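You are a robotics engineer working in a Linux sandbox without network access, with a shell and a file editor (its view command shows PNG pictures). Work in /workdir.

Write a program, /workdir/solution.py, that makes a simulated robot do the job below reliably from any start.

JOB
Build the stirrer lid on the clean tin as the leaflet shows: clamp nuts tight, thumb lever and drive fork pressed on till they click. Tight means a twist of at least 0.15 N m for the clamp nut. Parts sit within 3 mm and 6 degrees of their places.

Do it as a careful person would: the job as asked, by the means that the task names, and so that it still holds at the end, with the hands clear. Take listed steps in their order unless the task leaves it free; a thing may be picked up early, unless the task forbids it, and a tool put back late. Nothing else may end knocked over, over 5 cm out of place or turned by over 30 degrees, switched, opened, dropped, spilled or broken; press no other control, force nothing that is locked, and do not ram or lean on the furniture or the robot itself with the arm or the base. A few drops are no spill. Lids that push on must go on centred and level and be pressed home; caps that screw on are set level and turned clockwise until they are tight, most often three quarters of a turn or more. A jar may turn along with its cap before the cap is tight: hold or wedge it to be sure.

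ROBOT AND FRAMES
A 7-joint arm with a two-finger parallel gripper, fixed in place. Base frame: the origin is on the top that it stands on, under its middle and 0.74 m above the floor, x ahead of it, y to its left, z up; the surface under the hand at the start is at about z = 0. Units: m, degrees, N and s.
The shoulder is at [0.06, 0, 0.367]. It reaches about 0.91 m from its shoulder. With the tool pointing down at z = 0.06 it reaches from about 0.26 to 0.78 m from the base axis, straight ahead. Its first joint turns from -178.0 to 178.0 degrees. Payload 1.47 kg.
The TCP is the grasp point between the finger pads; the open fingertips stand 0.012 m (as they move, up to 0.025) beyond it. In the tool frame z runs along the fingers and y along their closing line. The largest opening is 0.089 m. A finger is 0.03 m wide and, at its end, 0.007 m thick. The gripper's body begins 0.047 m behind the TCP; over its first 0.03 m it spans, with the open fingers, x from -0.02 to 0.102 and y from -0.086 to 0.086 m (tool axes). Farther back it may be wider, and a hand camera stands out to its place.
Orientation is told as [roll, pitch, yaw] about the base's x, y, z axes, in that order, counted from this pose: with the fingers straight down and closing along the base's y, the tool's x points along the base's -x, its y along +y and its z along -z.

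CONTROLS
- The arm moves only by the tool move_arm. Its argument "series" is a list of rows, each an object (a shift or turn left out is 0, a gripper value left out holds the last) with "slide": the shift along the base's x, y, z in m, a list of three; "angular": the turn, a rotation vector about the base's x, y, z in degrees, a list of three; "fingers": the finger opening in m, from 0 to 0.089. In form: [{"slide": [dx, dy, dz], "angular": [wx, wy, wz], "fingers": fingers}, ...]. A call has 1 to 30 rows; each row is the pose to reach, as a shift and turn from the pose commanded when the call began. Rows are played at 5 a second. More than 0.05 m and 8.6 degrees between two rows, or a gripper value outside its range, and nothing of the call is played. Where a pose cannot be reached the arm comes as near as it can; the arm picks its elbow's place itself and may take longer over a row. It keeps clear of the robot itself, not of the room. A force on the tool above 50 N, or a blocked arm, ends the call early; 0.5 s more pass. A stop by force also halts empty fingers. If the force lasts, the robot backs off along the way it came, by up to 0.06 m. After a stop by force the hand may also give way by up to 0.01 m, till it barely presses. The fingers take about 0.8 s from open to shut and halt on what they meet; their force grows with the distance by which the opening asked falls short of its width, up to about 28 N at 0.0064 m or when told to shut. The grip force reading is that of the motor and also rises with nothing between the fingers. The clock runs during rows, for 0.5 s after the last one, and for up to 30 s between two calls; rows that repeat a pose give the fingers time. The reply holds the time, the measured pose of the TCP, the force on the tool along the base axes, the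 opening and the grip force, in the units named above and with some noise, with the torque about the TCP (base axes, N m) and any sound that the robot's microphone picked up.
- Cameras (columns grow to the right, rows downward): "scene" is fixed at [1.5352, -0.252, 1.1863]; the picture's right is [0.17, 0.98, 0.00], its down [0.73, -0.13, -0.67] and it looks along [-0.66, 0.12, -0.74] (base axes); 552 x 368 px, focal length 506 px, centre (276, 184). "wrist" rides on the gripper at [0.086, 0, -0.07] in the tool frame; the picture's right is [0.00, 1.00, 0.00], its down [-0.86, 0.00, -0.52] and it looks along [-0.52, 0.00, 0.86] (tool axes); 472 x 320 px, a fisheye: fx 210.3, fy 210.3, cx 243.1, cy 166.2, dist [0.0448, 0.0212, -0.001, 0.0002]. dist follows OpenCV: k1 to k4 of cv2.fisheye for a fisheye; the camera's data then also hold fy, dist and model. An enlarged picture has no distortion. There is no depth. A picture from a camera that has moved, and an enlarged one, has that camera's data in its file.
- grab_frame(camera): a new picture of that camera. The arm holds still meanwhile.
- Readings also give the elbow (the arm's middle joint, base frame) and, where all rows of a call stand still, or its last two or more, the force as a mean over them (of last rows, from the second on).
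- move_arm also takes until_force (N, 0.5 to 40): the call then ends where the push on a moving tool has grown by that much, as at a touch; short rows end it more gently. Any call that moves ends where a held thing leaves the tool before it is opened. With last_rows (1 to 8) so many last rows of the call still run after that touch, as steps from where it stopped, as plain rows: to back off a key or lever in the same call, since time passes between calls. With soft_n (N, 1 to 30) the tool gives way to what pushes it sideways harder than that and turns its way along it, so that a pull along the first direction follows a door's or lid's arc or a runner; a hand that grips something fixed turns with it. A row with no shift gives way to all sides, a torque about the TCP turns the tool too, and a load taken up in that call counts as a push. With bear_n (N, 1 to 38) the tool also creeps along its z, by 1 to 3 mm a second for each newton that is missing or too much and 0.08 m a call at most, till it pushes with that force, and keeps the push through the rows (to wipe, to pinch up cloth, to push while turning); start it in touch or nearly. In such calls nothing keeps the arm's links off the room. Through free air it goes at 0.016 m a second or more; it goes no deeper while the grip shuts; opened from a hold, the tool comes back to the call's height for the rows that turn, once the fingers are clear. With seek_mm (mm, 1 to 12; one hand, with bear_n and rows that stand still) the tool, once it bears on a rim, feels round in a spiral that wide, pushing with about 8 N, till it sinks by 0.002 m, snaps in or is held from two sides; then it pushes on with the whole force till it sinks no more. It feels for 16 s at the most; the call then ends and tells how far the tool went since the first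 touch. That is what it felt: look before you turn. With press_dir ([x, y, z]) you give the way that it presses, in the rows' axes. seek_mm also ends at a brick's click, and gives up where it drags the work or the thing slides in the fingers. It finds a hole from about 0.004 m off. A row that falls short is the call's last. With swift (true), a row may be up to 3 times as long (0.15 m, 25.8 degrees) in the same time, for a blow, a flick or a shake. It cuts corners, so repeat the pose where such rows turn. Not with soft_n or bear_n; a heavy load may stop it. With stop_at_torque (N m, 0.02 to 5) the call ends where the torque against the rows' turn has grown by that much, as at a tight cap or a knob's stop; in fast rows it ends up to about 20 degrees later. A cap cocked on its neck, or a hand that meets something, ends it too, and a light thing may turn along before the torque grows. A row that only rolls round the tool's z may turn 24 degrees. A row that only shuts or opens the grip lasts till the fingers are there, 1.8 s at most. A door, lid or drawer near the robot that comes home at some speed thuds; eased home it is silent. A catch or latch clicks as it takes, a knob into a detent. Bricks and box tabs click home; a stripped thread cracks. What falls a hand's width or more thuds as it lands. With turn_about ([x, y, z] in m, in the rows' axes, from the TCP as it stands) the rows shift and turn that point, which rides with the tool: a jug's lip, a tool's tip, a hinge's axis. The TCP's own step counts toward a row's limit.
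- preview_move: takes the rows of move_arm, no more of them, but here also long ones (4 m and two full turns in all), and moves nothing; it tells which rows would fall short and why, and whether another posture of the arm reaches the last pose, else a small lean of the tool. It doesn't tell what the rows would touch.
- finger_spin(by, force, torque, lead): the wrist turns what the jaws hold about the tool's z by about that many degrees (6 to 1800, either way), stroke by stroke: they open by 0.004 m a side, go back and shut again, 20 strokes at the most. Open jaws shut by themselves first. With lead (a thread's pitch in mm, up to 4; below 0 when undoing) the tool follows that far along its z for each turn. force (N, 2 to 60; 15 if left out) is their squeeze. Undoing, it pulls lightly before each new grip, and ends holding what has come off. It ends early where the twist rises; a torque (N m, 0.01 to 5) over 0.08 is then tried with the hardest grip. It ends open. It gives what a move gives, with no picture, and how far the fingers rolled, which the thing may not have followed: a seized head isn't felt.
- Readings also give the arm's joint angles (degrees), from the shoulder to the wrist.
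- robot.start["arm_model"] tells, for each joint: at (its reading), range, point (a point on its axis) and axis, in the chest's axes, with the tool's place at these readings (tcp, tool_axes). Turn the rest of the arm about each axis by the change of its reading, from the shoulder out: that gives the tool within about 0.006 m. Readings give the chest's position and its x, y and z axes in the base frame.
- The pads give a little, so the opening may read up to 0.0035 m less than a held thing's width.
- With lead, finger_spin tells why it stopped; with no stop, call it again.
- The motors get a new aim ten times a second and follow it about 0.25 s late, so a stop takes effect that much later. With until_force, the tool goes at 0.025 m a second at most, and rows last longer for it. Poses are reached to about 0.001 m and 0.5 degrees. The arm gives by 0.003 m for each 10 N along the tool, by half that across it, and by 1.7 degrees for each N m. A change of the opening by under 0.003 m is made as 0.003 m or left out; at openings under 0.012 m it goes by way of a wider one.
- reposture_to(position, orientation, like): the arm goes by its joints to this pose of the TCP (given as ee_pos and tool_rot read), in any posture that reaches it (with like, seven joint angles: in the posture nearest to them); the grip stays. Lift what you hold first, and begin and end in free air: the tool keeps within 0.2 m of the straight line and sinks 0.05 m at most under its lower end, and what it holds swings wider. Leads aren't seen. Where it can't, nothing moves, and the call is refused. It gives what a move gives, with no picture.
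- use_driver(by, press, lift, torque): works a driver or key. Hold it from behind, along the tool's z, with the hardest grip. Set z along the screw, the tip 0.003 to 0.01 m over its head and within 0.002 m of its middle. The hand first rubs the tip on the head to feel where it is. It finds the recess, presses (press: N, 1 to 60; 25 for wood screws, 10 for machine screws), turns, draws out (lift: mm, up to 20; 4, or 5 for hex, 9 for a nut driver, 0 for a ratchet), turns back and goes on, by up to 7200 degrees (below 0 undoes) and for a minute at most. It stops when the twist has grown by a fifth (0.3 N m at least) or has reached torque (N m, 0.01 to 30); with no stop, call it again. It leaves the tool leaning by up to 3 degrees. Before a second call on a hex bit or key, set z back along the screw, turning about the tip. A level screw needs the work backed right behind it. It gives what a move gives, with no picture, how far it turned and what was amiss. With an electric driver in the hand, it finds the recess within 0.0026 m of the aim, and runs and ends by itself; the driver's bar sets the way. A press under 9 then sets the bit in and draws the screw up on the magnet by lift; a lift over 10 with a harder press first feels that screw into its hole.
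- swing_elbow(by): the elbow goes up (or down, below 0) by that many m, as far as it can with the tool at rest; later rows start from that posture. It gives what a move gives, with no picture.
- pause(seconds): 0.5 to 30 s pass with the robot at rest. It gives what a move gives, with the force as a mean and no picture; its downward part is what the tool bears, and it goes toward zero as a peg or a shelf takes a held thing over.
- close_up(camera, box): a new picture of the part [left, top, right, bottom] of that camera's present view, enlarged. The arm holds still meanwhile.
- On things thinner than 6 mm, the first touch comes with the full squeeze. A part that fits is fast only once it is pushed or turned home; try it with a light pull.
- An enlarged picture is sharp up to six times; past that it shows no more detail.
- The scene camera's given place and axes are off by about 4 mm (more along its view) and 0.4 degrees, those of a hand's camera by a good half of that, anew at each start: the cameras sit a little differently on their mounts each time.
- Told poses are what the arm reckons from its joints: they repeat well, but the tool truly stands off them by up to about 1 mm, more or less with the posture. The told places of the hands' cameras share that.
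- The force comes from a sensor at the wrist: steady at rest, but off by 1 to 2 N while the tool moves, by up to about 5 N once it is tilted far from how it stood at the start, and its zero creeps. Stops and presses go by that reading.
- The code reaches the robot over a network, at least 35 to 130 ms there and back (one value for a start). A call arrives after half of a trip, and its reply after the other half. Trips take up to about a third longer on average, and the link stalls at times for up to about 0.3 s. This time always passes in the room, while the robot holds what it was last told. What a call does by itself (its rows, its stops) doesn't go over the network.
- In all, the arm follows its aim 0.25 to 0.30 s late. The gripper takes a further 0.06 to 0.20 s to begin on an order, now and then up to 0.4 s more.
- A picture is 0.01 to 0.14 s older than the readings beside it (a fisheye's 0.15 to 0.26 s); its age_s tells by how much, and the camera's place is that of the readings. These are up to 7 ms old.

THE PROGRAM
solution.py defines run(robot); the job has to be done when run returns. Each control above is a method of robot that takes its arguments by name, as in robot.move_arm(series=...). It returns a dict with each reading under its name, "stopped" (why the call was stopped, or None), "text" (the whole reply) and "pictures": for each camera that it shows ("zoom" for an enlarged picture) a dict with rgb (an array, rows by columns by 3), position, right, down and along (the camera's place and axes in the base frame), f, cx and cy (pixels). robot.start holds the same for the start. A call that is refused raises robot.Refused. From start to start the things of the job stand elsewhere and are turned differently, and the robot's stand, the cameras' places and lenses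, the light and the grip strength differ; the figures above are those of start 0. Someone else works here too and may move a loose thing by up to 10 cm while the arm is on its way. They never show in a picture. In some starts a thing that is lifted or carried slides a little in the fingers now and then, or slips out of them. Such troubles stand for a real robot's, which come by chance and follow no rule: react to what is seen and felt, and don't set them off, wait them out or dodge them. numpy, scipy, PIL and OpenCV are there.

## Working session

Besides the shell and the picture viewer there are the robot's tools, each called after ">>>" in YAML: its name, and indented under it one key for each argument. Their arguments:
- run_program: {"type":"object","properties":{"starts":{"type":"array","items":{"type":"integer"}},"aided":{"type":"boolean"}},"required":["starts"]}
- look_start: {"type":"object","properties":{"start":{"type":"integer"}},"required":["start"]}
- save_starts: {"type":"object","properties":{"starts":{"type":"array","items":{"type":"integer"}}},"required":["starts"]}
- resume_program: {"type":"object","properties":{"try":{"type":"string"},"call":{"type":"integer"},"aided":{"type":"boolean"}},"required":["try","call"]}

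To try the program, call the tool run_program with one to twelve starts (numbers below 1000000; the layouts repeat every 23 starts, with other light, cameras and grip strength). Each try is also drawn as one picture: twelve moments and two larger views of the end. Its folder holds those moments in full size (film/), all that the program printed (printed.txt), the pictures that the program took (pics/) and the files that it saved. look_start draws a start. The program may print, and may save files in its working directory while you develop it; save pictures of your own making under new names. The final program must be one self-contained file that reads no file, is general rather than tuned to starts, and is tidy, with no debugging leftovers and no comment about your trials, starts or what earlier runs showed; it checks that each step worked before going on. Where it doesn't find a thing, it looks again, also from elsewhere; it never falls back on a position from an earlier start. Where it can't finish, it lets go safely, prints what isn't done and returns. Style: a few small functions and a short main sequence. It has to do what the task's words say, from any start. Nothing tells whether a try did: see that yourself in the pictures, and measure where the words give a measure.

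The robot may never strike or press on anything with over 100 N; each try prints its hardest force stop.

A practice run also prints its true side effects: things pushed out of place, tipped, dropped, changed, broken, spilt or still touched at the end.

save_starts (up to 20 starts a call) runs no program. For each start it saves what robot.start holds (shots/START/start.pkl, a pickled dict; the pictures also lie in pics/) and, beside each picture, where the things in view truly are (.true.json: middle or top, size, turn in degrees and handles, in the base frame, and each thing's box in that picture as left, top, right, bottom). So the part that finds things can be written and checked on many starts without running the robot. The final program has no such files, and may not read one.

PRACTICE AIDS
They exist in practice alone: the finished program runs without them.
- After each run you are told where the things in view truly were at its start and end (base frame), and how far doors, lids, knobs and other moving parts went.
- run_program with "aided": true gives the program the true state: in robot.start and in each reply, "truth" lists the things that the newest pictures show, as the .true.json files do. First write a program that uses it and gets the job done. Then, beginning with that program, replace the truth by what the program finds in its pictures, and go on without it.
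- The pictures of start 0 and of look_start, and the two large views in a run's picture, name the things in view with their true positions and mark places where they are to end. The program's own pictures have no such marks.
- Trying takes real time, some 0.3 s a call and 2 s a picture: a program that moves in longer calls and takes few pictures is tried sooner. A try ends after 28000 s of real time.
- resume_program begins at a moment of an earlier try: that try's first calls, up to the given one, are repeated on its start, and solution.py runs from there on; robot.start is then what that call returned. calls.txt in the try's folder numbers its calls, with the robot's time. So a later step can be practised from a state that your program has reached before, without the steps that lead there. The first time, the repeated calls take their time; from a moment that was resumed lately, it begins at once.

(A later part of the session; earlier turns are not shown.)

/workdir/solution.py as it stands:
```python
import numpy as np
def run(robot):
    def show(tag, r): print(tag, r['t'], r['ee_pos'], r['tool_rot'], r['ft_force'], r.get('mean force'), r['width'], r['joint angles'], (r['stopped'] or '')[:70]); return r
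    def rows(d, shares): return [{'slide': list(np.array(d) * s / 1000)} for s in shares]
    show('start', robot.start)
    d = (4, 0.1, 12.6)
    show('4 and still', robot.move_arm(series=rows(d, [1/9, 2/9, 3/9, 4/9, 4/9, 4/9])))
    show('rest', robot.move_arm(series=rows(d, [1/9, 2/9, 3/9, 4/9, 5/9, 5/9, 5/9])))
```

```bash
cd /workdir && awk -F'[][]' '$2>=1030 && $2<=1135' runs/037_start51/detail.txt | grep -v WATCH | cut -c1-170; echo; awk -F'[][]' '$2>=1075 && $2<=1156' runs/037_start56/detail.txt | grep -v WATCH | cut -c1-170
```

```text
[1031]   fit spring n1 s0.80 d[0.3, -0.5, -0.0] r[0.0, 0.0, 0.3] at[434.4, -197.3, 8.1]
[1033]   fit spring n2 s0.76 d[0.1, -0.2, -0.1] r[-0.0, 0.0, -0.3] at[434.5, -197.5, 8.0]
[1035]   line 5 left[0.0, 0.2, 0.7] f[0.8, -0.0, -0.4] w18.8  
[1036]   grip 0.0 -> 13.2 28.3N f[1.0, 0.0, -0.4]
[1037]   fit spring n1 s0.73 d[-0.3, 0.2, 0.0] r[0.0, 0.1, -0.0] at[434.3, -197.8, 7.6] hand
[1038]   line  left[-0.3, -0.1, -0.6] f[0.8, 0.0, -0.6] w13.2  
[1039]   line  left[-0.4, -0.1, -0.7] f[0.7, 0.1, -0.6] w13.2  
[1046]   fit lid n1 s0.54 d[0.2, 0.5, 0.1] r[0.0, 0.0, -0.0] at[547.2, -53.2, 151.8]
[1046]   fit spring n1 s0.72 d[0.4, 0.1, -0.0] r[0.0, -0.4, -0.0] at[515.3, -51.7, 196.3] hand
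[1046] SLID [-0.3, 0.0, 0.3, -0.0, -2.6, -0.0] 0.77
[1051]   fit lid n2 s0.66 d[0.2, -0.2, 0.2] r[0.0, 0.0, -0.0] at[547.4, -53.4, 152.0]
[1051]   fit spring n1 s0.74 d[-0.1, 0.2, -0.0] r[0.0, -0.1, -0.0] at[523.0, -27.2, 196.4] hand
[1056]   fit lid n3 s0.70 d[0.1, 0.0, 0.2] r[-0.0, 0.0, -0.0] at[547.4, -53.4, 152.2]
[1056]   fit spring n1 s0.72 d[0.2, -0.2, 0.0] r[-0.0, -0.0, 0.0] at[522.6, -27.0, 179.9] hand
[1058]   line 4 left[-0.2, 0.2, 12.4] f[0.5, 0.3, -0.5] w13.2 stopped in row 7: the force on 
[1058] height 8.6
[1059] STOP stopped in row 2: it sank and bears again, or is held from two sides; the commanded pose is now the measured o
[1059] felt -1.6 [-4.0, 0.2]
[1060]   grip 19.6 -> 20.1 0.2N f[0.8, 0.8, -0.6]
[1061]   line  left[0.5, -1.2, -0.2] f[0.7, 0.2, -0.6] w20.1  
[1068]   lid [1.5, -0.7, -0.1, -0.0, -0.0, 0.2] 0.44
[1068] INSPECT spring [-2.9, -1.4, -0.7] [0.6, -0.8, 0.0] 0.69
[1074]   lid [-0.3, 0.2, -0.1, -0.0, -0.0, 0.4] 0.46
[1074] INSPECT spring [-2.5, -1.2, -0.6] [0.2, -2.4, 0.0] 0.7
[1080]   lid [0.2, -0.4, -0.1, -0.0, -0.0, 0.7] 0.48
[1080] INSPECT spring [-2.9, -0.5, -0.6] [1.5, 0.0, 0.0] 0.67
[1080] SETBACK the spring does not sit right
[1080]   plan spring [519.0, -27.9, 159.0] c0.1 w13 t-2/0 to[521.7, -26.4, 151.1] at[3.0, 0.0, 22.0]
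[1082]   line  left[0.2, 0.2, 0.7] f[1.1, 0.4, -0.9] w20.1  
[1083]   fit spring n1 s0.76 d[0.0, -0.2, 0.0] r[-0.0, 0.0, 1.0] at[519.0, -28.1, 159.1]
[1085]   fit spring n2 s0.75 d[0.1, 0.0, -0.2] r[-0.0, 0.0, 4.5] at[519.1, -28.1, 158.9]
[1087]   line 5 left[0.1, -0.2, -0.8] f[0.9, 0.1, -0.7] w20.1  
[1088]   grip 0.0 -> 13.5 27.8N f[0.9, 0.3, -0.6]
[1089]   fit spring n1 s0.72 d[0.2, 0.3, -0.0] r[0.0, -0.3, -0.0] at[519.0, -28.5, 158.1] hand
[1097]   fit lid n1 s0.46 d[-0.3, -0.4, 0.0] r[-0.0, 0.0, 1.0] at[546.4, -52.5, 151.9]
[1097]   fit spring n1 s0.70 d[-0.0, -0.1, -0.0] r[-0.0, -0.3, 0.0] at[521.1, -51.4, 196.0] hand
[1102]   fit lid n2 s0.64 d[-0.0, 0.1, 0.1] r[-0.0, 0.0, 0.4] at[546.3, -52.4, 152.0]
[1102]   fit spring n1 s0.69 d[-0.3, -0.0, -0.0] r[0.0, -0.3, 0.0] at[521.5, -27.0, 195.7] hand
[1102] SLID [0.3, 0.2, 2.1, -0.0, -0.1, -0.0] 0.78
[1107]   fit lid n3 s0.68 d[0.0, 0.0, 0.1] r[-0.0, 0.0, 0.1] at[546.4, -52.4, 152.1]
[1107]   fit spring n1 s0.73 d[-0.2, 0.1, 0.0] r[0.1, 0.5, -0.0] at[521.3, -27.3, 179.7] hand
[1109]   line 4 left[0.3, 0.5, 4.3] f[0.9, 0.2, -0.1] w13.5 stopped in row 14: the force o 
[1109] height 0.5
[1110]   grip 19.6 -> 19.5 0.0N f[1.0, 0.2, -0.5]
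[1112]   line  left[-0.6, -0.2, 0.3] f[0.9, 0.4, -0.6] w19.5  
[1118]   lid [-0.5, 0.1, -0.2, -0.0, -0.0, -0.2] 0.66
[1118] INSPECT spring [0.8, -0.1, 0.4] [-1.4, -1.4, 0.0] 0.73
[1118]   fit seal n2 s0.78 d[0.0, 0.6, 0.3] r[1.0, 0.6, 0.0] at[566.0, -70.6, 164.9]
[1118] DONE 12 spring 2093s [-0.5, -0.7, 0.4, 0.0, 0.0, -120.0]
[1118] STEP 13 lever
[1118]   plan lever [403.8, -142.5, 5.2] c2.9 w18 t7/7 to[543.9, -49.9, 169.5] at[23.0, 0.0, 27.2]
[1119]   grip 26.0 -> 25.7 0.0N f[1.1, 0.1, -0.8]
[1124]   fit lever n1 s0.77 d[0.5, 0.4, 0.2] r[0.0, -0.0, 0.1] at[404.3, -142.1, 5.4]
[1127]   fit lever n2 s0.83 d[0.0, -0.1, 0.2] r[0.0, -0.0, -0.1] at[404.4, -142.2, 5.6]
[1129]   line 5 left[0.6, -0.1, 0.2] f[0.8, 0.3, -0.6] w25.7  
[1130]   grip 0.0 -> 18.2 27.3N f[0.9, 0.3, -0.4]
[1132]   fit lever n1 s0.67 d[-0.1, -0.4, 0.3] r[0.0, 0.6, 0.1] at[405.1, -142.6, 6.1] hand

[1076]   fit lever n1 s0.81 d[-0.4, 0.2, 0.3] r[0.0, -0.0, -0.0] at[323.0, -44.4, 6.1]
[1081]   fit lever n2 s0.85 d[-0.0, -0.2, 0.3] r[0.0, -0.0, -0.1] at[322.9, -44.5, 6.4]
[1083]   line 5 left[0.3, -0.2, -0.3] f[0.0, 0.7, 0.6] w26.0  
[1084]   grip 0.0 -> 18.0 27.6N f[0.1, 0.7, 0.7]
[1088]   fit lever n1 s0.76 d[0.3, -0.0, 0.0] r[-0.0, 0.0, -0.4] at[323.3, -44.7, 6.1] hand
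[1090]   line  left[0.3, -0.5, 0.3] f[-0.2, 0.7, 0.4] w18.0  
[1094]   line  left[-0.1, -0.6, 0.6] f[-0.2, 0.2, 0.1] w18.0  
[1098]   fit lid n1 s0.49 d[0.3, -0.4, -0.1] r[0.0, 0.0, -0.2] at[443.3, -229.8, 152.1]
[1098]   fit lever n1 s0.75 d[-0.6, -0.8, 0.1] r[-0.0, 0.2, 0.2] at[449.9, -272.8, 210.3] hand
[1099]   line  left[0.2, 0.6, -0.6] f[-0.2, 0.1, 0.1] w18.0  
[1101]   fit lid n2 s0.41 d[0.2, -0.2, -0.0] r[0.0, 0.0, 0.0] at[443.5, -230.0, 152.1]
[1101]   fit lever n1 s0.77 d[-0.0, 0.5, -0.0] r[0.0, -0.1, -0.0] at[467.3, -255.1, 208.8] hand
[1104]   fit lid n3 s0.40 d[0.0, 0.0, -0.0] r[0.0, 0.0, 0.0] at[443.5, -229.9, 152.0]
[1104]   fit lever n1 s0.77 d[0.2, -0.2, -0.0] r[-0.0, -0.0, 0.0] at[467.4, -255.8, 194.4] hand
[1106]   line 4 left[0.1, -0.3, 10.7] f[-0.2, 0.5, 0.8] w18.0 stopped in row 6: the force on 
[1106] height 7.1
[1107] STOP 
[1108] felt 6.9 [1.0, -2.0]
[1109] SETBACK the lever does not go in
[1110]   line  left[0.5, 0.2, 0.6] f[-0.1, 0.6, 0.3] w18.0  
[1117]   fit lever n1 s0.77 d[0.3, -0.2, -0.1] r[-0.0, -0.3, 0.2] at[360.2, -379.6, 30.5] hand
[1118]   line  left[0.6, 0.1, 0.2] f[-0.1, 0.3, 0.0] w18.0  
[1119]   line 3 left[0.5, -0.0, 3.5] f[-0.4, 0.5, 0.5] w18.0 stopped in row 10: the force o 
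[1120]   grip 25.0 -> 24.8 0.0N f[-0.4, 0.4, 0.2]
[1121]   line  left[-0.4, -0.4, -0.7] f[-0.3, 0.4, 0.3] w24.8  
[1121]   plan lever [360.0, -380.0, 5.8] c0.3 w18 t0/0 to[446.2, -232.8, 169.7] at[26.3, 0.0, 23.2]
[1122]   line  left[-0.2, 0.6, 1.1] f[-0.2, 0.3, 0.2] w24.8  
[1123]   grip 26.0 -> 24.8 0.1N f[-0.2, 0.3, 0.1]
[1127]   fit lever n1 s0.72 d[0.3, 0.0, 0.2] r[0.0, 0.0, 0.3] at[360.3, -380.0, 6.0]
[1127] OTHER [0.4, -0.0, 0.2, -0.0, 0.0, -0.0] 0.78
[1130]   fit lever n2 s0.82 d[0.1, -0.0, 0.3] r[0.0, 0.0, -0.0] at[360.6, -380.3, 6.4]
[1132]   line 5 left[0.2, -0.1, 0.3] f[0.6, 0.7, 0.5] w24.8  
[1133]   grip 0.0 -> 18.0 28.0N f[0.6, 0.7, 0.4]
[1135]   fit lever n1 s0.73 d[-0.4, -0.6, 0.2] r[-0.0, 0.5, 0.1] at[361.5, -380.4, 6.8] hand
[1144]   fit lid n1 s0.49 d[-0.3, 0.0, 0.0] r[0.0, 0.0, 0.0] at[443.2, -229.9, 152.1]
[1144]   fit lever n1 s0.72 d[0.2, 0.0, 0.1] r[-0.0, 0.3, 0.1] at[449.2, -272.7, 209.6] hand
[1145]   line  left[-0.6, -0.0, 0.3] f[0.3, 0.7, 0.3] w18.0  
[1147]   fit lid n2 s0.43 d[0.2, 0.0, 0.0] r[0.0, 0.0, 0.1] at[443.4, -229.9, 152.1]
[1147]   fit lever n1 s0.73 d[-0.1, -0.3, -0.1] r[-0.0, -0.1, 0.0] at[467.0, -255.6, 209.7] hand
[1150]   fit lid n3 s0.47 d[0.1, -0.2, 0.0] r[0.0, 0.0, 0.0] at[443.5, -230.1, 152.1]
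[1150]   fit lever n1 s0.70 d[-0.1, 0.2, 0.2] r[0.0, 0.4, -0.1] at[467.6, -255.8, 195.1] hand
[1152]   line 4 left[0.6, -0.4, 12.0] f[0.6, 0.7, 0.8] w18.0 stopped in row 6: the force on 
[1152] height 7.6
[1153] STOP stopped in row 2: it sank and bears again, or is held from two sides; the commanded pose is now the measured o
[1153] felt -0.1 [-0.9, -1.5]
[1154]   grip 25.0 -> 24.8 0.0N f[0.5, 0.5, 0.6]
[1155]   line  left[0.5, -0.7, -0.1] f[0.4, 0.6, 0.1] w24.8  
```

```bash
cd /workdir && cat src/a_geom.py src/e_plan.py && python3 final.py && grep -n "#" solution.py | cut -c1-170
```

```text
import itertools
from collections import namedtuple
from contextlib import suppress
from dataclasses import dataclass, field
from functools import lru_cache, partial

import cv2
import numpy as np
from numpy.linalg import inv, norm
from scipy.spatial.transform import Rotation

# Lengths are in mm and angles in degrees; a pose is a 4 x 4 matrix.

X, Y, Z = np.eye(3)


def pose(place=(0, 0, 0), turn=(0, 0, 0)):
    """Pose from a place and a rotation vector."""
    T = np.eye(4)
    T[:3, :3] = Rotation.from_rotvec(np.radians(turn)).as_matrix()
    T[:3, 3] = place
    return T


def turned(axis, angle):
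    return pose(turn=axis * angle)


def turn_of(T):
    return np.degrees(Rotation.from_matrix(T[..., :3, :3]).as_rotvec())


def carry(T, points):
    """The points moved by a pose, or by each of several poses."""
    return points @ np.swapaxes(T[..., :3, :3], -1, -2) + (T[:3, 3] if T.ndim == 2 else T[:, None, :3, 3])


def raised(T, height):
    return pose(Z * height) @ T


def unit(v):
    return v / (norm(v, axis=-1, keepdims=True) + 1e-12)


# ---------------------------------------------------------------- shapes

def box(x, y, z, corner=0.0, frame=np.eye(4), sign=1):
    """A block over three ranges, with rounded upright corners; sign -1 cuts it away."""
    low, high = np.transpose([x, y, z])
    return frame @ pose((low + high) / 2), np.abs(high - low) / 2, corner, sign


def rod(radius, z, x=0.0, y=0.0, frame=np.eye(4), sign=1):
    return box((x - radius, x + radius), (y - radius, y + radius), z, radius, frame, sign)


def outline(half, corner, step):
    """Points round a rounded rectangle, and their outward normals."""
    points, normals = [], []
    for k, (sx, sy) in enumerate([(1, 1), (-1, 1), (-1, -1), (1, -1)]):
        centre = (half[:2] - corner) * (sx, sy)
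        arc = (np.arange(n := round(1.57 * corner / step)) + 0.5) / max(n, 1)
        for a in (k + arc) * np.pi / 2:
            normals.append((np.cos(a), np.sin(a)))
            points.append(centre + corner * np.array(normals[-1]))
        out = np.array([(0, 1), (-1, 0), (0, -1), (1, 0)][k])
        length = 2 * (half[k % 2] - corner)
        for s in (np.arange(n := int(np.ceil(length / step - 1e-6))) + 0.5) / max(n, 1):
            normals.append(out)
            points.append(centre + corner * out + s * length * np.array([-out[1], out[0]]))
    return np.pad(np.reshape(points, (-1, 2)), ((0, 0), (0, 1))), np.pad(np.reshape(normals, (-1, 2)), ((0, 0), (0, 1)))


class Shape:
    """A union of blocks, less the cut ones. It knows its distance field and its edges."""

    def __init__(self, *blocks, step=2.0):
        frames, halves, corners, signs = map(np.array, zip(*blocks))
        self.blocks, self.step = blocks, step
        self.into = inv(frames).astype(np.float32)
        self.half, self.corner, self.solid = halves.astype(np.float32), corners.astype(np.float32), signs > 0
        rims, uprights = [], []
        for T, half, corner, sign in blocks:
            R = T[:3, :3]
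            points, normals = outline(half, corner, step)
            for end in (-1, 1):
                rims.append(np.hstack([carry(T, points + end * half[2] * Z), normals @ R.T,
                                       np.tile(end * R[:, 2], (len(points), 1))]))
            count = int(np.ceil(2 * half[2] / step))
            centres = {(sx * (half[0] - corner) + 0.0, sy * (half[1] - corner) + 0.0) for sx in (-1, 1) for sy in (-1, 1)}
            for (x, y), z in itertools.product(centres, (np.arange(count) + 0.5) / count * 2 - 1):
                if corner == 0:
                    rims.append([np.r_[carry(T, np.array([x, y, z * half[2]])), R[:, 0], R[:, 1]]])
                elif sign > 0:
                    uprights.append(np.r_[carry(T, np.array([x, y, z * half[2]])), R[:, 2], corner])
        point, a, b = np.split(np.vstack(rims), 3, axis=1)
        filled = sum(self.distance(point + 0.2 * (i * a + j * b)) < 0 for i in (-1, 1) for j in (-1, 1))
        self.points, self.tangents = point[filled % 2 == 1], np.cross(a, b)[filled % 2 == 1]
        self.uprights = np.reshape(uprights, (-1, 7))
        self.middle = (self.points.min(0) + self.points.max(0)) / 2
        self.radius = norm(self.points - self.middle, axis=1).max()
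        cloud = np.random.default_rng(0).uniform(self.points.min(0), self.points.max(0), (3000, 3))
        self.core = cloud[self.distance(cloud) < -0.3][:60]

    def distance(self, points):
        """Signed distance, a little short of the true one off the corners."""
        p = np.reshape(points, (-1, 3)).astype(np.float32).T
        q = np.abs(self.into[:, :3, :3] @ p + self.into[:, :3, 3:]) - self.half[..., None]
        r = self.corner[:, None]
        x, y = q[:, 0] + r, q[:, 1] + r
        d = np.maximum(np.hypot(np.maximum(x, 0), np.maximum(y, 0)) + np.minimum(np.maximum(x, y), 0) - r, q[:, 2])
        d = np.maximum(d[self.solid].min(0), -d[~self.solid].min(0, initial=np.inf))
        return d.reshape(np.shape(points)[:-1])

    def free_way(self, points, ends):
        """How far one gets from each point toward its end before entering the shape; infinite if all the way."""
        length = norm(ends - points, axis=1)
        rays, gone = (ends - points) / length[:, None], np.full(len(points), 0.6)
        hit, live = np.zeros(len(points), bool), np.arange(len(points))
        while len(live):
            d = self.distance(points[live] + rays[live] * gone[live, None])
            hit[live] = d < -0.08
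            gone[live] += np.where(d < -0.08, d, np.maximum(d, np.minimum(0.5 * gone[live], 2)))
            live = live[~hit[live] & (gone[live] < length[live])]
        return np.where(hit, gone, np.inf)

    def hides(self, points, eye):
        return np.isfinite(self.free_way(points, eye))

    def edges(self, eye):
        """The edge points and their directions that are seen from the eye."""
        centre, axis, radius = np.split(self.uprights, [3, 6], axis=1)
        toward = eye - centre
        toward -= axis * np.sum(toward * axis, 1, keepdims=True)
        cos = np.minimum(radius / (norm(toward, axis=1, keepdims=True) + 1e-9), 1)
        sides = np.vstack([centre + radius * (cos * unit(toward) + s * np.sqrt(1 - cos ** 2) * unit(np.cross(axis, toward)))
                           for s in (-1, 1)])
        bare = self.distance(sides) > -0.02
        points = np.vstack([self.points, sides[bare]])
        tangents = np.vstack([self.tangents, np.vstack([axis, axis])[bare]])
        seen = ~self.hides(points, eye) & (np.abs(np.sum(unit(eye - points) * tangents, 1)) < 0.97)
        return points[seen], tangents[seen]

    def skin(self, step):
        """Points all over the surface."""
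        points = []
        for T, half, corner, _ in self.blocks:
            for inset in np.arange(0, half[:2].min(), step):
                ring = outline(half - inset, max(corner - inset, 0), step)[0]
                points += [carry(T, ring + z * Z) for z in np.linspace(-1, 1, 2 if inset else 2 + int(2 * half[2] / step)) * half[2]]
        points = np.vstack(points)
        return points[self.distance(points) > -0.1]


# ---------------------------------------------------------------- planning

@lru_cache(64)
def height_patch(shape, flat_pose):
    """The first cell of a patch of mm cells that covers a shape, and the shape's height over each."""
    T = np.reshape(flat_pose, (4, 4))
    points = carry(T, shape.points)
    low, high = np.floor(points.min(0)).astype(int) - 2, np.ceil(points.max(0)).astype(int) + 2
    tops = np.stack(np.meshgrid(*map(np.arange, low[:2] + 0.5, high[:2]), high[2], indexing="ij"), -1)
    starts, ends = (carry(inv(T), tops.reshape(-1, 3) - Z * drop) for drop in (0, high[2] - low[2]))
    return low[:2], np.maximum(high[2] - shape.free_way(starts, ends), 0).reshape(tops.shape[:2])


class Relief:
    """The heights of things over the table in mm cells. The hand comes and goes from above, so it only has to stay over these."""
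    CORNER, SIZE = np.array([-300, -1000]), np.array([1600, 2000])

    def __init__(self, things):
        self.heights, self.grown = np.zeros(self.SIZE, np.float32), {}
        for thing in things:
            first, patch = height_patch(thing.kind.shape, tuple(thing.pose.flat))
            (x, y), (nx, ny) = first - self.CORNER, patch.shape
            self.heights[x:x + nx, y:y + ny] = np.maximum(self.heights[x:x + nx, y:y + ny], patch)

    def under(self, points, margin):
        """The greatest height within the margin of each point."""
        if margin not in self.grown:
            form = cv2.MORPH_ELLIPSE if margin < 10 else cv2.MORPH_RECT
            self.grown[margin] = cv2.dilate(self.heights, cv2.getStructuringElement(form, (2 * margin + 1,) * 2))
        x, y = np.moveaxis(np.clip(points[..., :2] - self.CORNER, 0, self.SIZE - 1).astype(int), -1, 0)
        return self.grown[margin][x, y]

    def room(self, points, margin):
        """How far the lowest of the points is over all that lies within the margin of it."""
        return (points[..., 2] - self.under(points, margin)).min(-1)


COMPASS = [carry(turned(Z, angle), X) for angle in range(0, 360, 10)]
GAP = 4  # the room left between a thing and each open pad
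FINGER_SKIN = np.vstack([finger_shape(2 * GAP).skin(9), Shape(*finger_shape(2 * GAP).blocks[:8], step=2.5).points])
FINGER_SKIN = FINGER_SKIN[(np.arange(len(FINGER_SKIN)) % 3 == 0) | (FINGER_SKIN[:, 2] > 0)]
FINGER_SWAY = np.sign(FINGER_SKIN[:, 1:2]) * np.where(np.abs(FINGER_SKIN[:, 1:2]) > 41, 0.75, 1)  # the outer links move less
PALM_SKIN = PALM.skin(11)
BOWL = unit(np.array([way for way in itertools.product(range(-2, 3), range(-2, 3), range(-2, 1)) if np.abs(way).max() == 2]))
PALM_PROFILE = cv2.convexHull(np.float32(PALM_SKIN[:, ::2].copy()))[:, 0]


def finger_points(tools, widths):
    """Points on the fingers at each tool pose, open round things of these widths."""
    widths = np.reshape(widths, (-1, 1, 1))
    spread = FINGER_SWAY * widths / 2 * tools[:, None, :3, 1]
    return carry(tools, FINGER_SKIN) + spread + (fingertip(widths) - fingertip(2 * GAP)) * tools[:, None, :3, 2]


def hand_room(relief, tools, widths, margin=14):
    """How far the hand stays over all that is near it."""
    return np.minimum(relief.room(finger_points(tools, widths), margin), relief.room(carry(tools, PALM_SKIN), margin))


def arm_room(model, relief, joints, radius=55):
    """How far forearm and wrist, taken as a chain of balls, stay over things in these postures."""
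    _, points, axes = model.forward(joints)
    centres = [points[:, 5] - back * axes[:, 4] for back in range(0, 360, 45)] + [points[:, 5] + side * axes[:, 5] for side in (-35, 35)]
    return relief.room(np.stack([points[:, 3], *centres])[:, :, None] + radius * BOWL, 14).min(0)


def rough_cost(model, tools, widths):
    """What speaks against tool poses before any things are thought of: the table, the tilt, the reach and the wrist's twist."""
    x, z, out = tools[:, :3, 0], tools[:, :3, 2], tools[:, :3, 3] - model.shoulder
    tips = tools[:, 2, 3] + fingertip(widths) * z[:, 2] - 16 * np.abs(x[:, 2])
    palm = tools[:, 2, 3] + (tools[:, 2, :3:2] @ PALM_PROFILE.T).min(1)
    tilt = np.degrees(np.arccos(np.clip(-z[:, 2], -1, 1)))
    twist = np.sum(unit(x * (1, 1, 0)) * unit(out * (1, 1, 0)), 1)
    wrist = norm(out - 265 * z, axis=1)
    cost = (tilt / 45) ** 2 + 0.2 * (1 - twist) + 0.5 * np.maximum(3.5 - tips, 0) + (np.maximum(wrist - 620, 0) / 60) ** 2
    return np.where((tips > 1.8) & (palm > 6) & (tilt < 92) & (np.abs(tools[:, 2, 1]) < 0.05) & (wrist < 730), cost, np.inf)


def close_cost(model, relief, tools, widths, known):
    """What more speaks against tool poses: nearness to things, and whether the arm gets there and up again."""
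    fingers = finger_points(tools, widths)
    cost = np.where(relief.room(fingers, 1) > 1.2, 1.5 * (relief.room(fingers, 2) < 1.5) + 0.5 * (relief.room(fingers, 3) < 1.7), np.inf)
    free = np.flatnonzero(np.isfinite(cost))
    cost[free[relief.room(carry(tools[free], PALM_SKIN), 7) < 6]] = np.inf
    free = np.flatnonzero(np.isfinite(cost))
    keys = [np.round(T[:3] * (20, 20, 20, 0.1)).astype(int).tobytes() for T in tools[free]]  # like poses are solved once
    fresh = {key: index for key, index in zip(keys, free) if key not in known}
    if fresh:
        low, width = tools[list(fresh.values())], widths[list(fresh.values())]
        high = low.copy()
        high[:, 2, 3] += np.maximum(60, 45 - hand_room(relief, low, width))
        joints, reached = model.postures(np.vstack([low, high]))
        strain = (joints[:, 6] / 3) ** 6 + (np.minimum(joints[:, 5] + 0.7, 0) / 0.45) ** 2
        strain[~reached | (arm_room(model, relief, joints) < 0)] = np.inf
        bend = joints[:, 5].reshape(2, -1)
        known.update(zip(fresh, strain.reshape(2, -1).sum(0) + 5 * ((bend.min(0) < STRAIGHT) & (bend.max(0) > -STRAIGHT))))
    cost[free] += [known[key] for key in keys]
    return cost


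def grasps_for(pinches):
    """Tool poses in a thing's frame for these pinches, with their widths and with costs for a scant hold."""
    poses, widths, costs = [], [], []
    offsets = np.array([(x, 0, depth) for x in range(-12, 13, 3) for depth in (-1, 0, 1, 2, 3, 4, 5, 6.5, 8, 10, 12, 15, 18)])
    for (axis, width, face, cost), sign, angle in itertools.product(pinches, (1, -1), np.arange(0, 360, 6.5)):
        y = sign * axis
        z = carry(turned(y, (angle + 182) % 364 - 182), unit(np.cross(np.cross(y, -Z if abs(y[2]) < 0.9 else X), y)))
        R = np.c_[np.cross(y, z), y, z]
        on_pad = ((face - face.mean(0)) @ R)[None] + offsets[:, None] * (1, 1, -1)
        held = np.clip(np.minimum(np.minimum(16 - np.abs(on_pad[..., 0]), -on_pad[..., 2]), 38 + on_pad[..., 2]) / 1.5, 0, 1).mean(1)
        good = held > 0.36
        T = np.tile(np.eye(4), (good.sum(), 1, 1))
        T[:, :3, :3], T[:, :3, 3] = R, face.mean(0) - (offsets[good] * (1, 1, -1) + Z * fingertip(width)) @ R.T
        poses.append(T)
        widths.append(np.full(len(T), width))
        costs.append((cost + 4 * (1 - held) ** 2 + (offsets[:, 0] / 16) ** 2 + offsets[:, 2] / 100)[good])
    return tuple(map(np.concatenate, (poses, widths, costs)))


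@lru_cache(None)
def grasps_of(kind):
    return grasps_for(kind.pinches)


Move = namedtuple("Move", "cost grasp width end")


def best_move(model, reliefs, grasps, start, ends, end_costs):
    """The best grasp with which a thing can be taken at its pose and left at one of the ends."""
    poses, widths, costs = grasps
    first = costs + rough_cost(model, start @ poses, widths)
    poses, widths, first = (a[np.isfinite(first)] for a in (poses, widths, first))
    second = np.array([np.float32(cost + rough_cost(model, end @ poses, widths)) for end, cost in zip(ends, end_costs)])
    second = second.reshape(len(ends), len(poses)).T
    first_known, second_known, postures = np.zeros(first.shape, bool), np.zeros(second.shape, bool), ({}, {})
    for _ in range(150 if second.size else 0):
        total = first + second.min(1)
        top = np.argsort(total)[:min(400, np.isfinite(total).sum())]
        if not len(top):
            break
        if not first_known[top[0]]:
            fresh = top[~first_known[top]]
            first[fresh] += close_cost(model, reliefs[0], start @ poses[fresh], widths[fresh], postures[0])
            first_known[fresh] = True
            continue
        if second_known[top[0], end := second[top[0]].argmin()]:
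            return Move(total[top[0]], poses[top[0]], widths[top[0]], ends[end])
        top = top[first_known[top]]
        total = np.where(second_known[top], np.inf, first[top, None] + second[top])
        g, e = np.unravel_index(np.argsort(total, None)[:min(500, np.isfinite(total).sum())], total.shape)
        second[top[g], e] += close_cost(model, reliefs[1], ends[e] @ poses[top[g]], widths[top[g]], postures[1])
        second_known[top[g], e] = True
    return None


def free_spots(model, table, relief, thing):
    """A few roomy spots within easy reach and inside the table's known outline, with a cost for each."""
    size = min(thing.kind.shape.radius, 60)
    spots = np.array([(x, y, 0) for x in range(0, 800, 20) for y in range(-700, 700, 20)
                      if cv2.pointPolygonTest(table, (x, y), True) > size / 2], float).reshape(-1, 3)
    room = cv2.distanceTransform(np.uint8(relief.heights == 0), cv2.DIST_L2, 3)[tuple((spots[:, :2] - relief.CORNER).astype(int).T)]
    reach = norm((spots - model.shoulder)[:, :2], axis=1)
    costs = (np.maximum(60 + size - room, 0) / 30) ** 2 + ((reach - 480) / 160) ** 2 + norm(spots - thing.middle, axis=1) / 600
    costs += relief.under(spots, 65) > 60
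    costs[(room < size + 12) | (reach > 680)] = np.inf
    best = []
    while len(best) < 8 and np.isfinite(costs).any():
        best.append((spots[costs.argmin()], costs.min()))
        costs[norm(spots - best[-1][0], axis=1) < 60] = np.inf
    return best


def stations(spots, relief, shape, rests):
    """The poses in which a thing can be left on the spots, and their costs; earlier rests cost less."""
    choices = list(itertools.product(spots, range(0, 360, 20), enumerate(rests)))
    poses = np.reshape([pose(spot, Z * yaw) @ rest for (spot, _), yaw, (_, rest) in choices], (-1, 4, 4))
    clear = relief.under(carry(poses, shape.points), 8).max(1) == 0
    return poses[clear], np.array([cost + 4 * rank for (_, cost), _, (rank, _) in choices])[clear]


def next_move(model, table, things, thing, goals, grasps, fitting, tries):
    """The move that brings the thing to one of the goals with one of the fitting grasps or, failing that, nearer to that.

    Nearer is an earlier rest on the table, or the same rest in a place and turn from which one can go on. A thing that
    has fallen over is let go a little above the table, so that the fingers fit under it, and maybe on the tip."""
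    kind, reliefs = thing.kind, (Relief(things), Relief([other for other in things if other is not thing]))
    spots = free_spots(model, table, reliefs[1], thing)
    own = np.argmin([norm(rest[2, :3] - thing.pose[2, :3]) for rest in kind.rests])
    targets = [(tuple(a[fitting] for a in grasps), goals, np.zeros(len(goals)))]
    rests, drops = (kind.leans + kind.rests[:own], (3, 12, 22)) if own > kind.usual else (kind.rests[:own], [0])
    rests = [rest for rest in rests if rest[2, :3] @ thing.pose[2, :3] < 0.9]
    for (rank, rest), drop in itertools.product(enumerate(rests), drops):
        ends, costs = stations(spots, reliefs[1], kind.shape, [rest])
        targets.append((grasps, raised(ends, drop), costs + 1 + 3 * rank + drop / 4))
    moves = []
    for choice, ends, costs in targets:
        moves += filter(None, [best_move(model, reliefs, choice, thing.pose, ends, costs)])
        if moves and moves[-1].cost < 3:
            return moves[-1]
    ends, prices = stations(spots, reliefs[1], kind.shape, [kind.rests[own]])
    costs = prices + np.random.default_rng(tries).uniform(0, 3, len(ends)) + (25 if own > kind.usual else 11)
    costs += 8 * (norm(ends[:, :3, 3] - thing.pose[:3, 3], axis=1) < 30)
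    for (choice, aims, further), price in itertools.product(targets, np.unique(prices)[:3]):
        here = np.flatnonzero(prices == price)
        if len(aims) and (back := best_move(model, reliefs[1:] * 2, choice, aims[further.argmin()], ends[here], prices[here])):
            index = np.abs(ends - back.end).sum((1, 2)).argmin()
            costs[index] = min(costs[index], 2 + back.cost + further.min() + 3 * tries)
    moves += filter(None, [best_move(model, reliefs, grasps, thing.pose, ends, costs)])
    return min(moves, key=lambda move: move.cost, default=None)


def drag_move(model, table, things, thing):
    """A pinch from any side with which the thing can be pulled along the table toward a free spot."""
    reliefs, back, pinches = (Relief(things), Relief([other for other in things if other is not thing])), inv(thing.pose), []
    spots = free_spots(model, table, reliefs[1], thing)
    for way in COMPASS[:18]:
        along = (thing.points - thing.middle) @ way
        if np.ptp(along) < 80:
            pinches += flats(back[:3, :3] @ way, np.ptp(along), carry(back, thing.middle + way * (along.min() + along.max()) / 2), (3, 3, 3))
    shifts = [50 * way for way in COMPASS if all(reliefs[1].under(thing.points + gone * way, 1).max() < 3 for gone in (10, 30, 50))]
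    if not (pinches and spots and shifts):
        return None
    costs = [min(norm(thing.middle + shift - spot) / 10 for spot, _ in spots) for shift in shifts]
    return best_move(model, reliefs, grasps_for(pinches), thing.pose, np.array([pose(shift) @ thing.pose for shift in shifts]), costs)
undefined set()
unused {'run', '_', '__init__', '__post_init__'}
1658 lines; longest 141 [624, 808, 827, 964]
17:# Lengths are in mm and angles in degrees; a pose is a 4 x 4 matrix.
51:# ---------------------------------------------------------------- shapes
161:FINGERTIP = 25.0  # how far the nearly shut fingertips stand beyond the TCP
182:STUDS = [turned(Z, a) for a in (55, 125, -125, -55)]  # seen from the lid's middle, 44 mm out
229:    hue: float = None  # the angle of its tint from red toward yellow; grey things have none
231:    fold: int = 1  # how often in a turn about its z it looks the same
233:    usual: int = 0  # the rest in which it is laid out
234:    leans: list = ()  # turns from which it tips into the first rest
290:    score: float = 0.0  # how well it matched the pictures
291:    loose: bool = True  # not yet in its place
292:    fast: bool = False  # felt to be on its thread or pressed on, so that it must not be pulled
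307:# ---------------------------------------------------------------- seeing
367:        maps[:, [0, -1]] = maps[..., [0, -1]] = -1  # the border stands for all that is outside
435:    thing.score *= painted(thing, pictures, others, 70) > 0.2  # in a deep shadow the hue is unsure
558:# ---------------------------------------------------------------- the arm
560:DOWN = turned(Y, 180)  # the tool when tool_rot reads zero
634:ELBOW_LIMIT = 27  # the elbow is kept bent by this much, short of the stretched arm
635:STRAIGHT = 0.25  # a wrist that is bent by less (in radians) whirls round on a straight way
636:CAMERA = pose((86, 0, -70), (0, -31.16, 0)) @ turned(Z, 90)  # the nominal hand camera in the tool frame
654:        self.aim = self.pose  # the pose that is commanded
701:        if not reply["stopped"]:  # the time ran out, which leaves the commanded pose aside of the tool
739:                piece -= np.median(shared, 0)  # each close-up has its own exposure
746:# ---------------------------------------------------------------- planning
784:GAP = 4  # the room left between a thing and each open pad
787:FINGER_SWAY = np.sign(FINGER_SKIN[:, 1:2]) * np.where(np.abs(FINGER_SKIN[:, 1:2]) > 41, 0.75, 1)  # the outer links move less
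831:    keys = [np.round(T[:3] * (20, 20, 20, 0.1)).astype(int).tobytes() for T in tools[free]]  # like poses are solved once
972:# ---------------------------------------------------------------- moving and looking
982:SURE = 0.3  # the least score of a thing that is seen close by
992:        self.table = None  # an outline that surely lies on the table
993:        self.held, self.hold, self.width = None, None, 0  # what is in the hand, its pose there, and its width
994:        self.grasp, self.shunned = pose(), []  # the last grasp, and those that came before a setback
995:        self.last_seen = {}  # for each kind, where one went missing
1188:# ---------------------------------------------------------------- handling
1190:FIRM = 1.5, 1, 0.1, 0.5, 1, 0.7  # how far off a thing may sit in the hand: level along the pads, across them, and upward
1311:# ---------------------------------------------------------------- the job
1324:    slack: float = 1.2  # this far short of the stop it is surely engaged
1325:    fastens: object = None  # the step of the part that this one holds down
1426:    bench.move(raised(arm.aim, -2))  # it pulls at its seat, so it has caught
```

```bash
cd /workdir && cp solution.py tmp/final_v1.py && md5sum solution.py
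```

```text
0e465dec641376cf71d53659d5c9e9f9  solution.py
```

>>> run_program:
  starts: [12,13,14,15,16,17]

```text
start 12: the program ran to its end; ended at 1732 s after 1254 calls; force stops 0; side effects: none; picture: runs/043_start12/film.png
truly, at the start (base frame, m): stirrer paddle middle [0.732, 0.162, 0.092], turned -91.0 degrees; stirrer lid middle [0.231, -0.001, 0.027], turned -6.0 degrees; shaft seal middle [0.595, -0.078, 0.007], turned -68.0 degrees; rim clamp middle [0.611, 0.166, 0.007], turned -32.0 degrees; rim clamp middle [0.621, 0.213, 0.007], turned 167.0 degrees; rim clamp middle [0.832, -0.054, 0.007], turned -116.0 degrees; rim clamp middle [0.74, 0.076, 0.007], turned -136.0 degrees; pouring slide middle [0.483, -0.018, 0.012], turned -101.0 degrees; lever spring middle [0.549, 0.164, 0.009], turned -91.0 degrees; clamp nut middle [0.561, 0.24, 0.011], turned 91.0 degrees; clamp nut middle [0.458, 0.284, 0.011], turned 100.0 degrees; clamp nut middle [0.585, 0.019, 0.011], turned -169.0 degrees; clamp nut middle [0.687, -0.077, 0.011], turned -44.0 degrees; thumb lever middle [0.343, 0.215, 0.006], turned -1.0 degrees; drive fork middle [0.244, 0.177, 0.008], turned -125.0 degrees; clamp rest middle [0.68, -0.03, 0.006], turned 0.0 degrees
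truly, at the end (base frame, m): stirrer paddle middle [0.401, 0.1, 0.104], turned -177.0 degrees; stirrer lid middle [0.428, 0.099, 0.152], turned -1.0 degrees; shaft seal middle [0.402, 0.1, 0.166], turned -50.0 degrees; rim clamp middle [0.43, 0.14, 0.14], turned 55.0 degrees; rim clamp middle [0.373, 0.141, 0.14], turned 126.0 degrees; rim clamp middle [0.43, 0.057, 0.14], turned -59.0 degrees; rim clamp middle [0.372, 0.058, 0.14], turned -125.0 degrees; pouring slide middle [0.355, 0.1, 0.157], turned -1.0 degrees; lever spring middle [0.464, 0.099, 0.16], turned -98.0 degrees; clamp nut middle [0.376, 0.136, 0.166], turned 100.0 degrees; clamp nut middle [0.426, 0.063, 0.166], turned -93.0 degrees; clamp nut middle [0.427, 0.135, 0.166], turned -106.0 degrees; clamp nut middle [0.376, 0.064, 0.166], turned -165.0 degrees; thumb lever middle [0.462, 0.099, 0.176], turned -1.0 degrees; drive fork middle [0.401, 0.1, 0.198], turned 179.0 degrees

start 13: the program ran to its end; ended at 1999 s after 1366 calls; force stops 0; side effects: none; picture: runs/043_start13/film.png
truly, at the start (base frame, m): stirrer paddle middle [0.411, 0.15, 0.092], turned -137.0 degrees; stirrer lid middle [0.762, -0.137, 0.027], turned -108.0 degrees; shaft seal middle [0.475, -0.186, 0.007], turned 73.0 degrees; rim clamp middle [0.306, 0.117, 0.007], turned 164.0 degrees; rim clamp middle [0.298, 0.462, 0.007], turned -105.0 degrees; rim clamp middle [0.305, 0.036, 0.007], turned 61.0 degrees; rim clamp middle [0.244, -0.05, 0.007], turned -30.0 degrees; pouring slide middle [0.585, 0.133, 0.012], turned -76.0 degrees; clamp nut middle [0.68, 0.097, 0.011], turned -175.0 degrees; clamp nut middle [0.551, 0.208, 0.011], turned -32.0 degrees; clamp nut middle [0.228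, 0.33, 0.011], turned -68.0 degrees; clamp nut middle [0.338, 0.004, 0.011], turned 144.0 degrees; thumb lever middle [0.673, -0.007, 0.006], turned -14.0 degrees; drive fork middle [0.712, -0.325, 0.008], turned 147.0 degrees; leaflet middle [0.424, -0.317, 0.133], turned 135.0 degrees
truly, at the end (base frame, m): stirrer paddle middle [0.497, 0.0, 0.104], turned 167.0 degrees; stirrer lid middle [0.477, 0.018, 0.152], turned 136.0 degrees; shaft seal middle [0.497, 0.0, 0.166], turned 87.0 degrees; rim clamp middle [0.504, 0.05, 0.14], turned 86.0 degrees; rim clamp middle [0.447, -0.01, 0.14], turned -168.0 degrees; rim clamp middle [0.489, -0.051, 0.14], turned -99.0 degrees; rim clamp middle [0.546, 0.009, 0.14], turned 8.0 degrees; pouring slide middle [0.529, -0.032, 0.157], turned -44.0 degrees; clamp nut middle [0.539, 0.008, 0.166], turned -118.0 degrees; clamp nut middle [0.489, -0.044, 0.166], turned -83.0 degrees; clamp nut middle [0.453, -0.009, 0.166], turned -137.0 degrees; clamp nut middle [0.503, 0.043, 0.166], turned -122.0 degrees; thumb lever middle [0.453, 0.042, 0.176], turned 135.0 degrees; drive fork middle [0.497, 0.0, 0.198], turned 136.0 degrees
Trying again: the lid slipped out of the hand.
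Trying again: the nut is not tight.
Trying again: the arm stopped: stopped in row 4: the arm was blocked (forearm on something outside); the commanded pose is now the measured one.

start 14: the program ran to its end; ended at 1898 s after 1336 calls; force stops 0; side effects: none; picture: runs/043_start14/film.png
truly, at the start (base frame, m): stirrer paddle middle [0.295, 0.097, 0.092], turned 136.0 degrees; stirrer lid middle [0.832, -0.276, 0.027], turned -71.0 degrees; shaft seal middle [0.359, -0.122, 0.007], turned 49.0 degrees; rim clamp middle [0.456, 0.051, 0.007], turned 130.0 degrees; rim clamp middle [0.589, 0.047, 0.007], turned 138.0 degrees; rim clamp middle [0.469, 0.239, 0.007], turned 43.0 degrees; rim clamp middle [0.272, -0.086, 0.007], turned -176.0 degrees; pouring slide middle [0.657, -0.059, 0.012], turned -143.0 degrees; lever spring middle [0.613, 0.082, 0.009], turned 82.0 degrees; clamp nut middle [0.42, 0.111, 0.011], turned -3.0 degrees; clamp nut middle [0.375, 0.007, 0.011], turned -131.0 degrees; clamp nut middle [0.584, 0.136, 0.011], turned 4.0 degrees; clamp nut middle [0.289, 0.339, 0.011], turned -63.0 degrees; thumb lever middle [0.432, -0.222, 0.006], turned -38.0 degrees; drive fork middle [0.673, -0.376, 0.008], turned 112.0 degrees; leaflet middle [0.505, -0.504, 0.133], turned 139.0 degrees
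truly, at the end (base frame, m): stirrer paddle middle [0.53, -0.107, 0.104], turned 159.0 degrees; stirrer lid middle [0.511, -0.088, 0.152], turned 133.0 degrees; shaft seal middle [0.53, -0.107, 0.166], turned 37.0 degrees; rim clamp middle [0.54, -0.057, 0.14], turned 75.0 degrees; rim clamp middle [0.579, -0.1, 0.14], turned 9.0 degrees; rim clamp middle [0.519, -0.157, 0.14], turned -105.0 degrees; rim clamp middle [0.479, -0.114, 0.14], turned -170.0 degrees; pouring slide middle [0.561, -0.141, 0.157], turned 133.0 degrees; lever spring middle [0.488, -0.062, 0.16], turned 48.0 degrees; clamp nut middle [0.538, -0.064, 0.166], turned -15.0 degrees; clamp nut middle [0.486, -0.114, 0.166], turned -172.0 degrees; clamp nut middle [0.52, -0.15, 0.166], turned -92.0 degrees; clamp nut middle [0.573, -0.101, 0.166], turned 129.0 degrees; thumb lever middle [0.488, -0.063, 0.176], turned 133.0 degrees; drive fork middle [0.53, -0.107, 0.198], turned 133.0 degrees
Trying again: the lid does not go in.
Trying again: the lid does not sit right.

start 15: the program ran to its end; ended at 1676 s after 1197 calls; force stops 0; side effects: none; picture: runs/043_start15/film.png
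truly, at the start (base frame, m): stirrer paddle middle [0.312, -0.039, 0.092], turned 73.0 degrees; stirrer lid middle [0.838, -0.252, 0.027], turned 120.0 degrees; shaft seal middle [0.558, 0.13, 0.007], turned 166.0 degrees; rim clamp middle [0.58, 0.239, 0.007], turned 173.0 degrees; rim clamp middle [0.348, 0.152, 0.007], turned -35.0 degrees; rim clamp middle [0.641, 0.018, 0.007], turned 140.0 degrees; rim clamp middle [0.388, 0.19, 0.007], turned -66.0 degrees; pouring slide middle [0.433, 0.056, 0.012], turned 82.0 degrees; lever spring middle [0.193, 0.043, 0.009], turned -10.0 degrees; clamp nut middle [0.7, 0.006, 0.011], turned -81.0 degrees; clamp nut middle [0.487, 0.309, 0.011], turned -133.0 degrees; clamp nut middle [0.393, 0.338, 0.011], turned -114.0 degrees; clamp nut middle [0.21, 0.131, 0.011], turned 61.0 degrees; thumb lever middle [0.438, -0.169, 0.006], turned 152.0 degrees; drive fork middle [0.689, -0.3, 0.008], turned -38.0 degrees
truly, at the end (base frame, m): stirrer paddle middle [0.566, -0.072, 0.104], turned 134.0 degrees; stirrer lid middle [0.546, -0.053, 0.152], turned 135.0 degrees; shaft seal middle [0.566, -0.071, 0.166], turned 128.0 degrees; rim clamp middle [0.615, -0.062, 0.14], turned 11.0 degrees; rim clamp middle [0.557, -0.121, 0.14], turned -100.0 degrees; rim clamp middle [0.574, -0.022, 0.14], turned 79.0 degrees; rim clamp middle [0.516, -0.079, 0.14], turned -169.0 degrees; pouring slide middle [0.597, -0.104, 0.157], turned -45.0 degrees; lever spring middle [0.522, -0.027, 0.16], turned -52.0 degrees; clamp nut middle [0.522, -0.079, 0.166], turned 154.0 degrees; clamp nut middle [0.608, -0.064, 0.166], turned 69.0 degrees; clamp nut middle [0.557, -0.115, 0.166], turned 98.0 degrees; clamp nut middle [0.573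, -0.028, 0.166], turned 101.0 degrees; thumb lever middle [0.521, -0.029, 0.176], turned 137.0 degrees; drive fork middle [0.566, -0.072, 0.198], turned 134.0 degrees
Trying again: the lever was missed by the grip.

start 16: the program ran to its end; ended at 380 s after 264 calls; force stops 0; side effects: none; picture: runs/043_start16/film.png
truly, at the start (base frame, m): stirrer paddle middle [0.25, 0.043, 0.092], turned -144.0 degrees; stirrer lid middle [0.8, -0.141, 0.027], turned 104.0 degrees; shaft seal middle [0.639, -0.238, 0.007], turned 135.0 degrees; rim clamp middle [0.636, -0.02, 0.007], turned 52.0 degrees; rim clamp middle [0.429, 0.282, 0.007], turned 60.0 degrees; rim clamp middle [0.538, 0.057, 0.007], turned -118.0 degrees; rim clamp middle [0.277, 0.146, 0.007], turned -48.0 degrees; pouring slide middle [0.611, 0.056, 0.012], turned 178.0 degrees; lever spring middle [0.373, 0.113, 0.009], turned 7.0 degrees; clamp nut middle [0.531, 0.116, 0.011], turned 96.0 degrees; clamp nut middle [0.499, 0.205, 0.011], turned -167.0 degrees; clamp nut middle [0.18, 0.133, 0.011], turned 21.0 degrees; clamp nut middle [0.389, 0.153, 0.011], turned 154.0 degrees; thumb lever middle [0.707, -0.358, 0.006], turned -36.0 degrees; drive fork middle [0.504, -0.213, 0.008], turned -75.0 degrees; clamp rest middle [0.389, 0.219, 0.006], turned 135.0 degrees
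truly, at the end (base frame, m): stirrer paddle middle [0.496, -0.071, 0.104], turned 131.0 degrees; stirrer lid middle [0.8, -0.141, 0.027], turned 104.0 degrees; shaft seal middle [0.639, -0.238, 0.007], turned 135.0 degrees; rim clamp middle [0.636, -0.02, 0.007], turned 52.0 degrees; rim clamp middle [0.429, 0.282, 0.007], turned 60.0 degrees; rim clamp middle [0.538, 0.057, 0.007], turned -118.0 degrees; rim clamp middle [0.277, 0.146, 0.007], turned -48.0 degrees; pouring slide middle [0.611, 0.056, 0.012], turned 178.0 degrees; clamp nut middle [0.531, 0.116, 0.011], turned 96.0 degrees; clamp nut middle [0.499, 0.205, 0.011], turned -167.0 degrees; clamp nut middle [0.18, 0.133, 0.011], turned 21.0 degrees; clamp nut middle [0.389, 0.153, 0.011], turned 154.0 degrees; thumb lever middle [0.707, -0.358, 0.006], turned -36.0 degrees; drive fork middle [0.504, -0.213, 0.008], turned -75.0 degrees
Trying again: the lid cannot be gripped.
Trying again: the lid cannot be gripped.
Trying again: the lid cannot be gripped.
Trying again: the lid cannot be gripped.
Trying again: the lid cannot be gripped.
Trying again: the lid cannot be gripped.
Trying again: the lid cannot be gripped.
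Trying again: the lid cannot be gripped.
Trying again: the lid cannot be gripped.
Trying again: the lid cannot be gripped.
Trying again: the lid cannot be gripped.
Trying again: the lid cannot be gripped.
Giving up: the lid does not come to its place. Not done: lid, seal, clamp, clamp, clamp, clamp, nut, nut, nut, nut, slide, spring, lever, fork.

start 17: the program ran to its end; ended at 1743 s after 1225 calls; force stops 0; side effects: none; picture: runs/043_start17/film.png
truly, at the start (base frame, m): stirrer paddle middle [0.393, -0.176, 0.092], turned -34.0 degrees; stirrer lid middle [0.84, -0.312, 0.027], turned -45.0 degrees; shaft seal middle [0.773, -0.166, 0.007], turned 9.0 degrees; rim clamp middle [0.446, -0.042, 0.007], turned -163.0 degrees; rim clamp middle [0.456, 0.05, 0.007], turned 83.0 degrees; rim clamp middle [0.516, 0.181, 0.007], turned -165.0 degrees; rim clamp middle [0.419, 0.125, 0.007], turned -56.0 degrees; pouring slide middle [0.484, -0.224, 0.012], turned 67.0 degrees; lever spring middle [0.535, 0.127, 0.009], turned 140.0 degrees; clamp nut middle [0.412, 0.272, 0.011], turned 3.0 degrees; clamp nut middle [0.681, -0.079, 0.011], turned -68.0 degrees; clamp nut middle [0.606, 0.003, 0.011], turned -17.0 degrees; clamp nut middle [0.214, -0.036, 0.011], turned -49.0 degrees; thumb lever middle [0.678, -0.369, 0.006], turned -16.0 degrees; drive fork middle [0.727, -0.459, 0.008], turned 50.0 degrees; leaflet middle [0.499, -0.491, 0.133], turned 143.0 degrees
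truly, at the end (base frame, m): stirrer paddle middle [0.566, -0.143, 0.104], turned -45.0 degrees; stirrer lid middle [0.547, -0.124, 0.152], turned 134.0 degrees; shaft seal middle [0.566, -0.143, 0.165], turned 12.0 degrees; rim clamp middle [0.574, -0.092, 0.14], turned 80.0 degrees; rim clamp middle [0.615, -0.134, 0.14], turned 10.0 degrees; rim clamp middle [0.515, -0.151, 0.14], turned -169.0 degrees; rim clamp middle [0.556, -0.193, 0.14], turned -101.0 degrees; pouring slide middle [0.597, -0.175, 0.157], turned 134.0 degrees; clamp nut middle [0.609, -0.135, 0.166], turned -17.0 degrees; clamp nut middle [0.557, -0.186, 0.166], turned 42.0 degrees; clamp nut middle [0.522, -0.15, 0.166], turned 48.0 degrees; clamp nut middle [0.573, -0.099, 0.166], turned 75.0 degrees; thumb lever middle [0.523, -0.099, 0.176], turned 135.0 degrees; drive fork middle [0.566, -0.143, 0.198], turned 134.0 degrees
Trying again: the slide stands too high.
```

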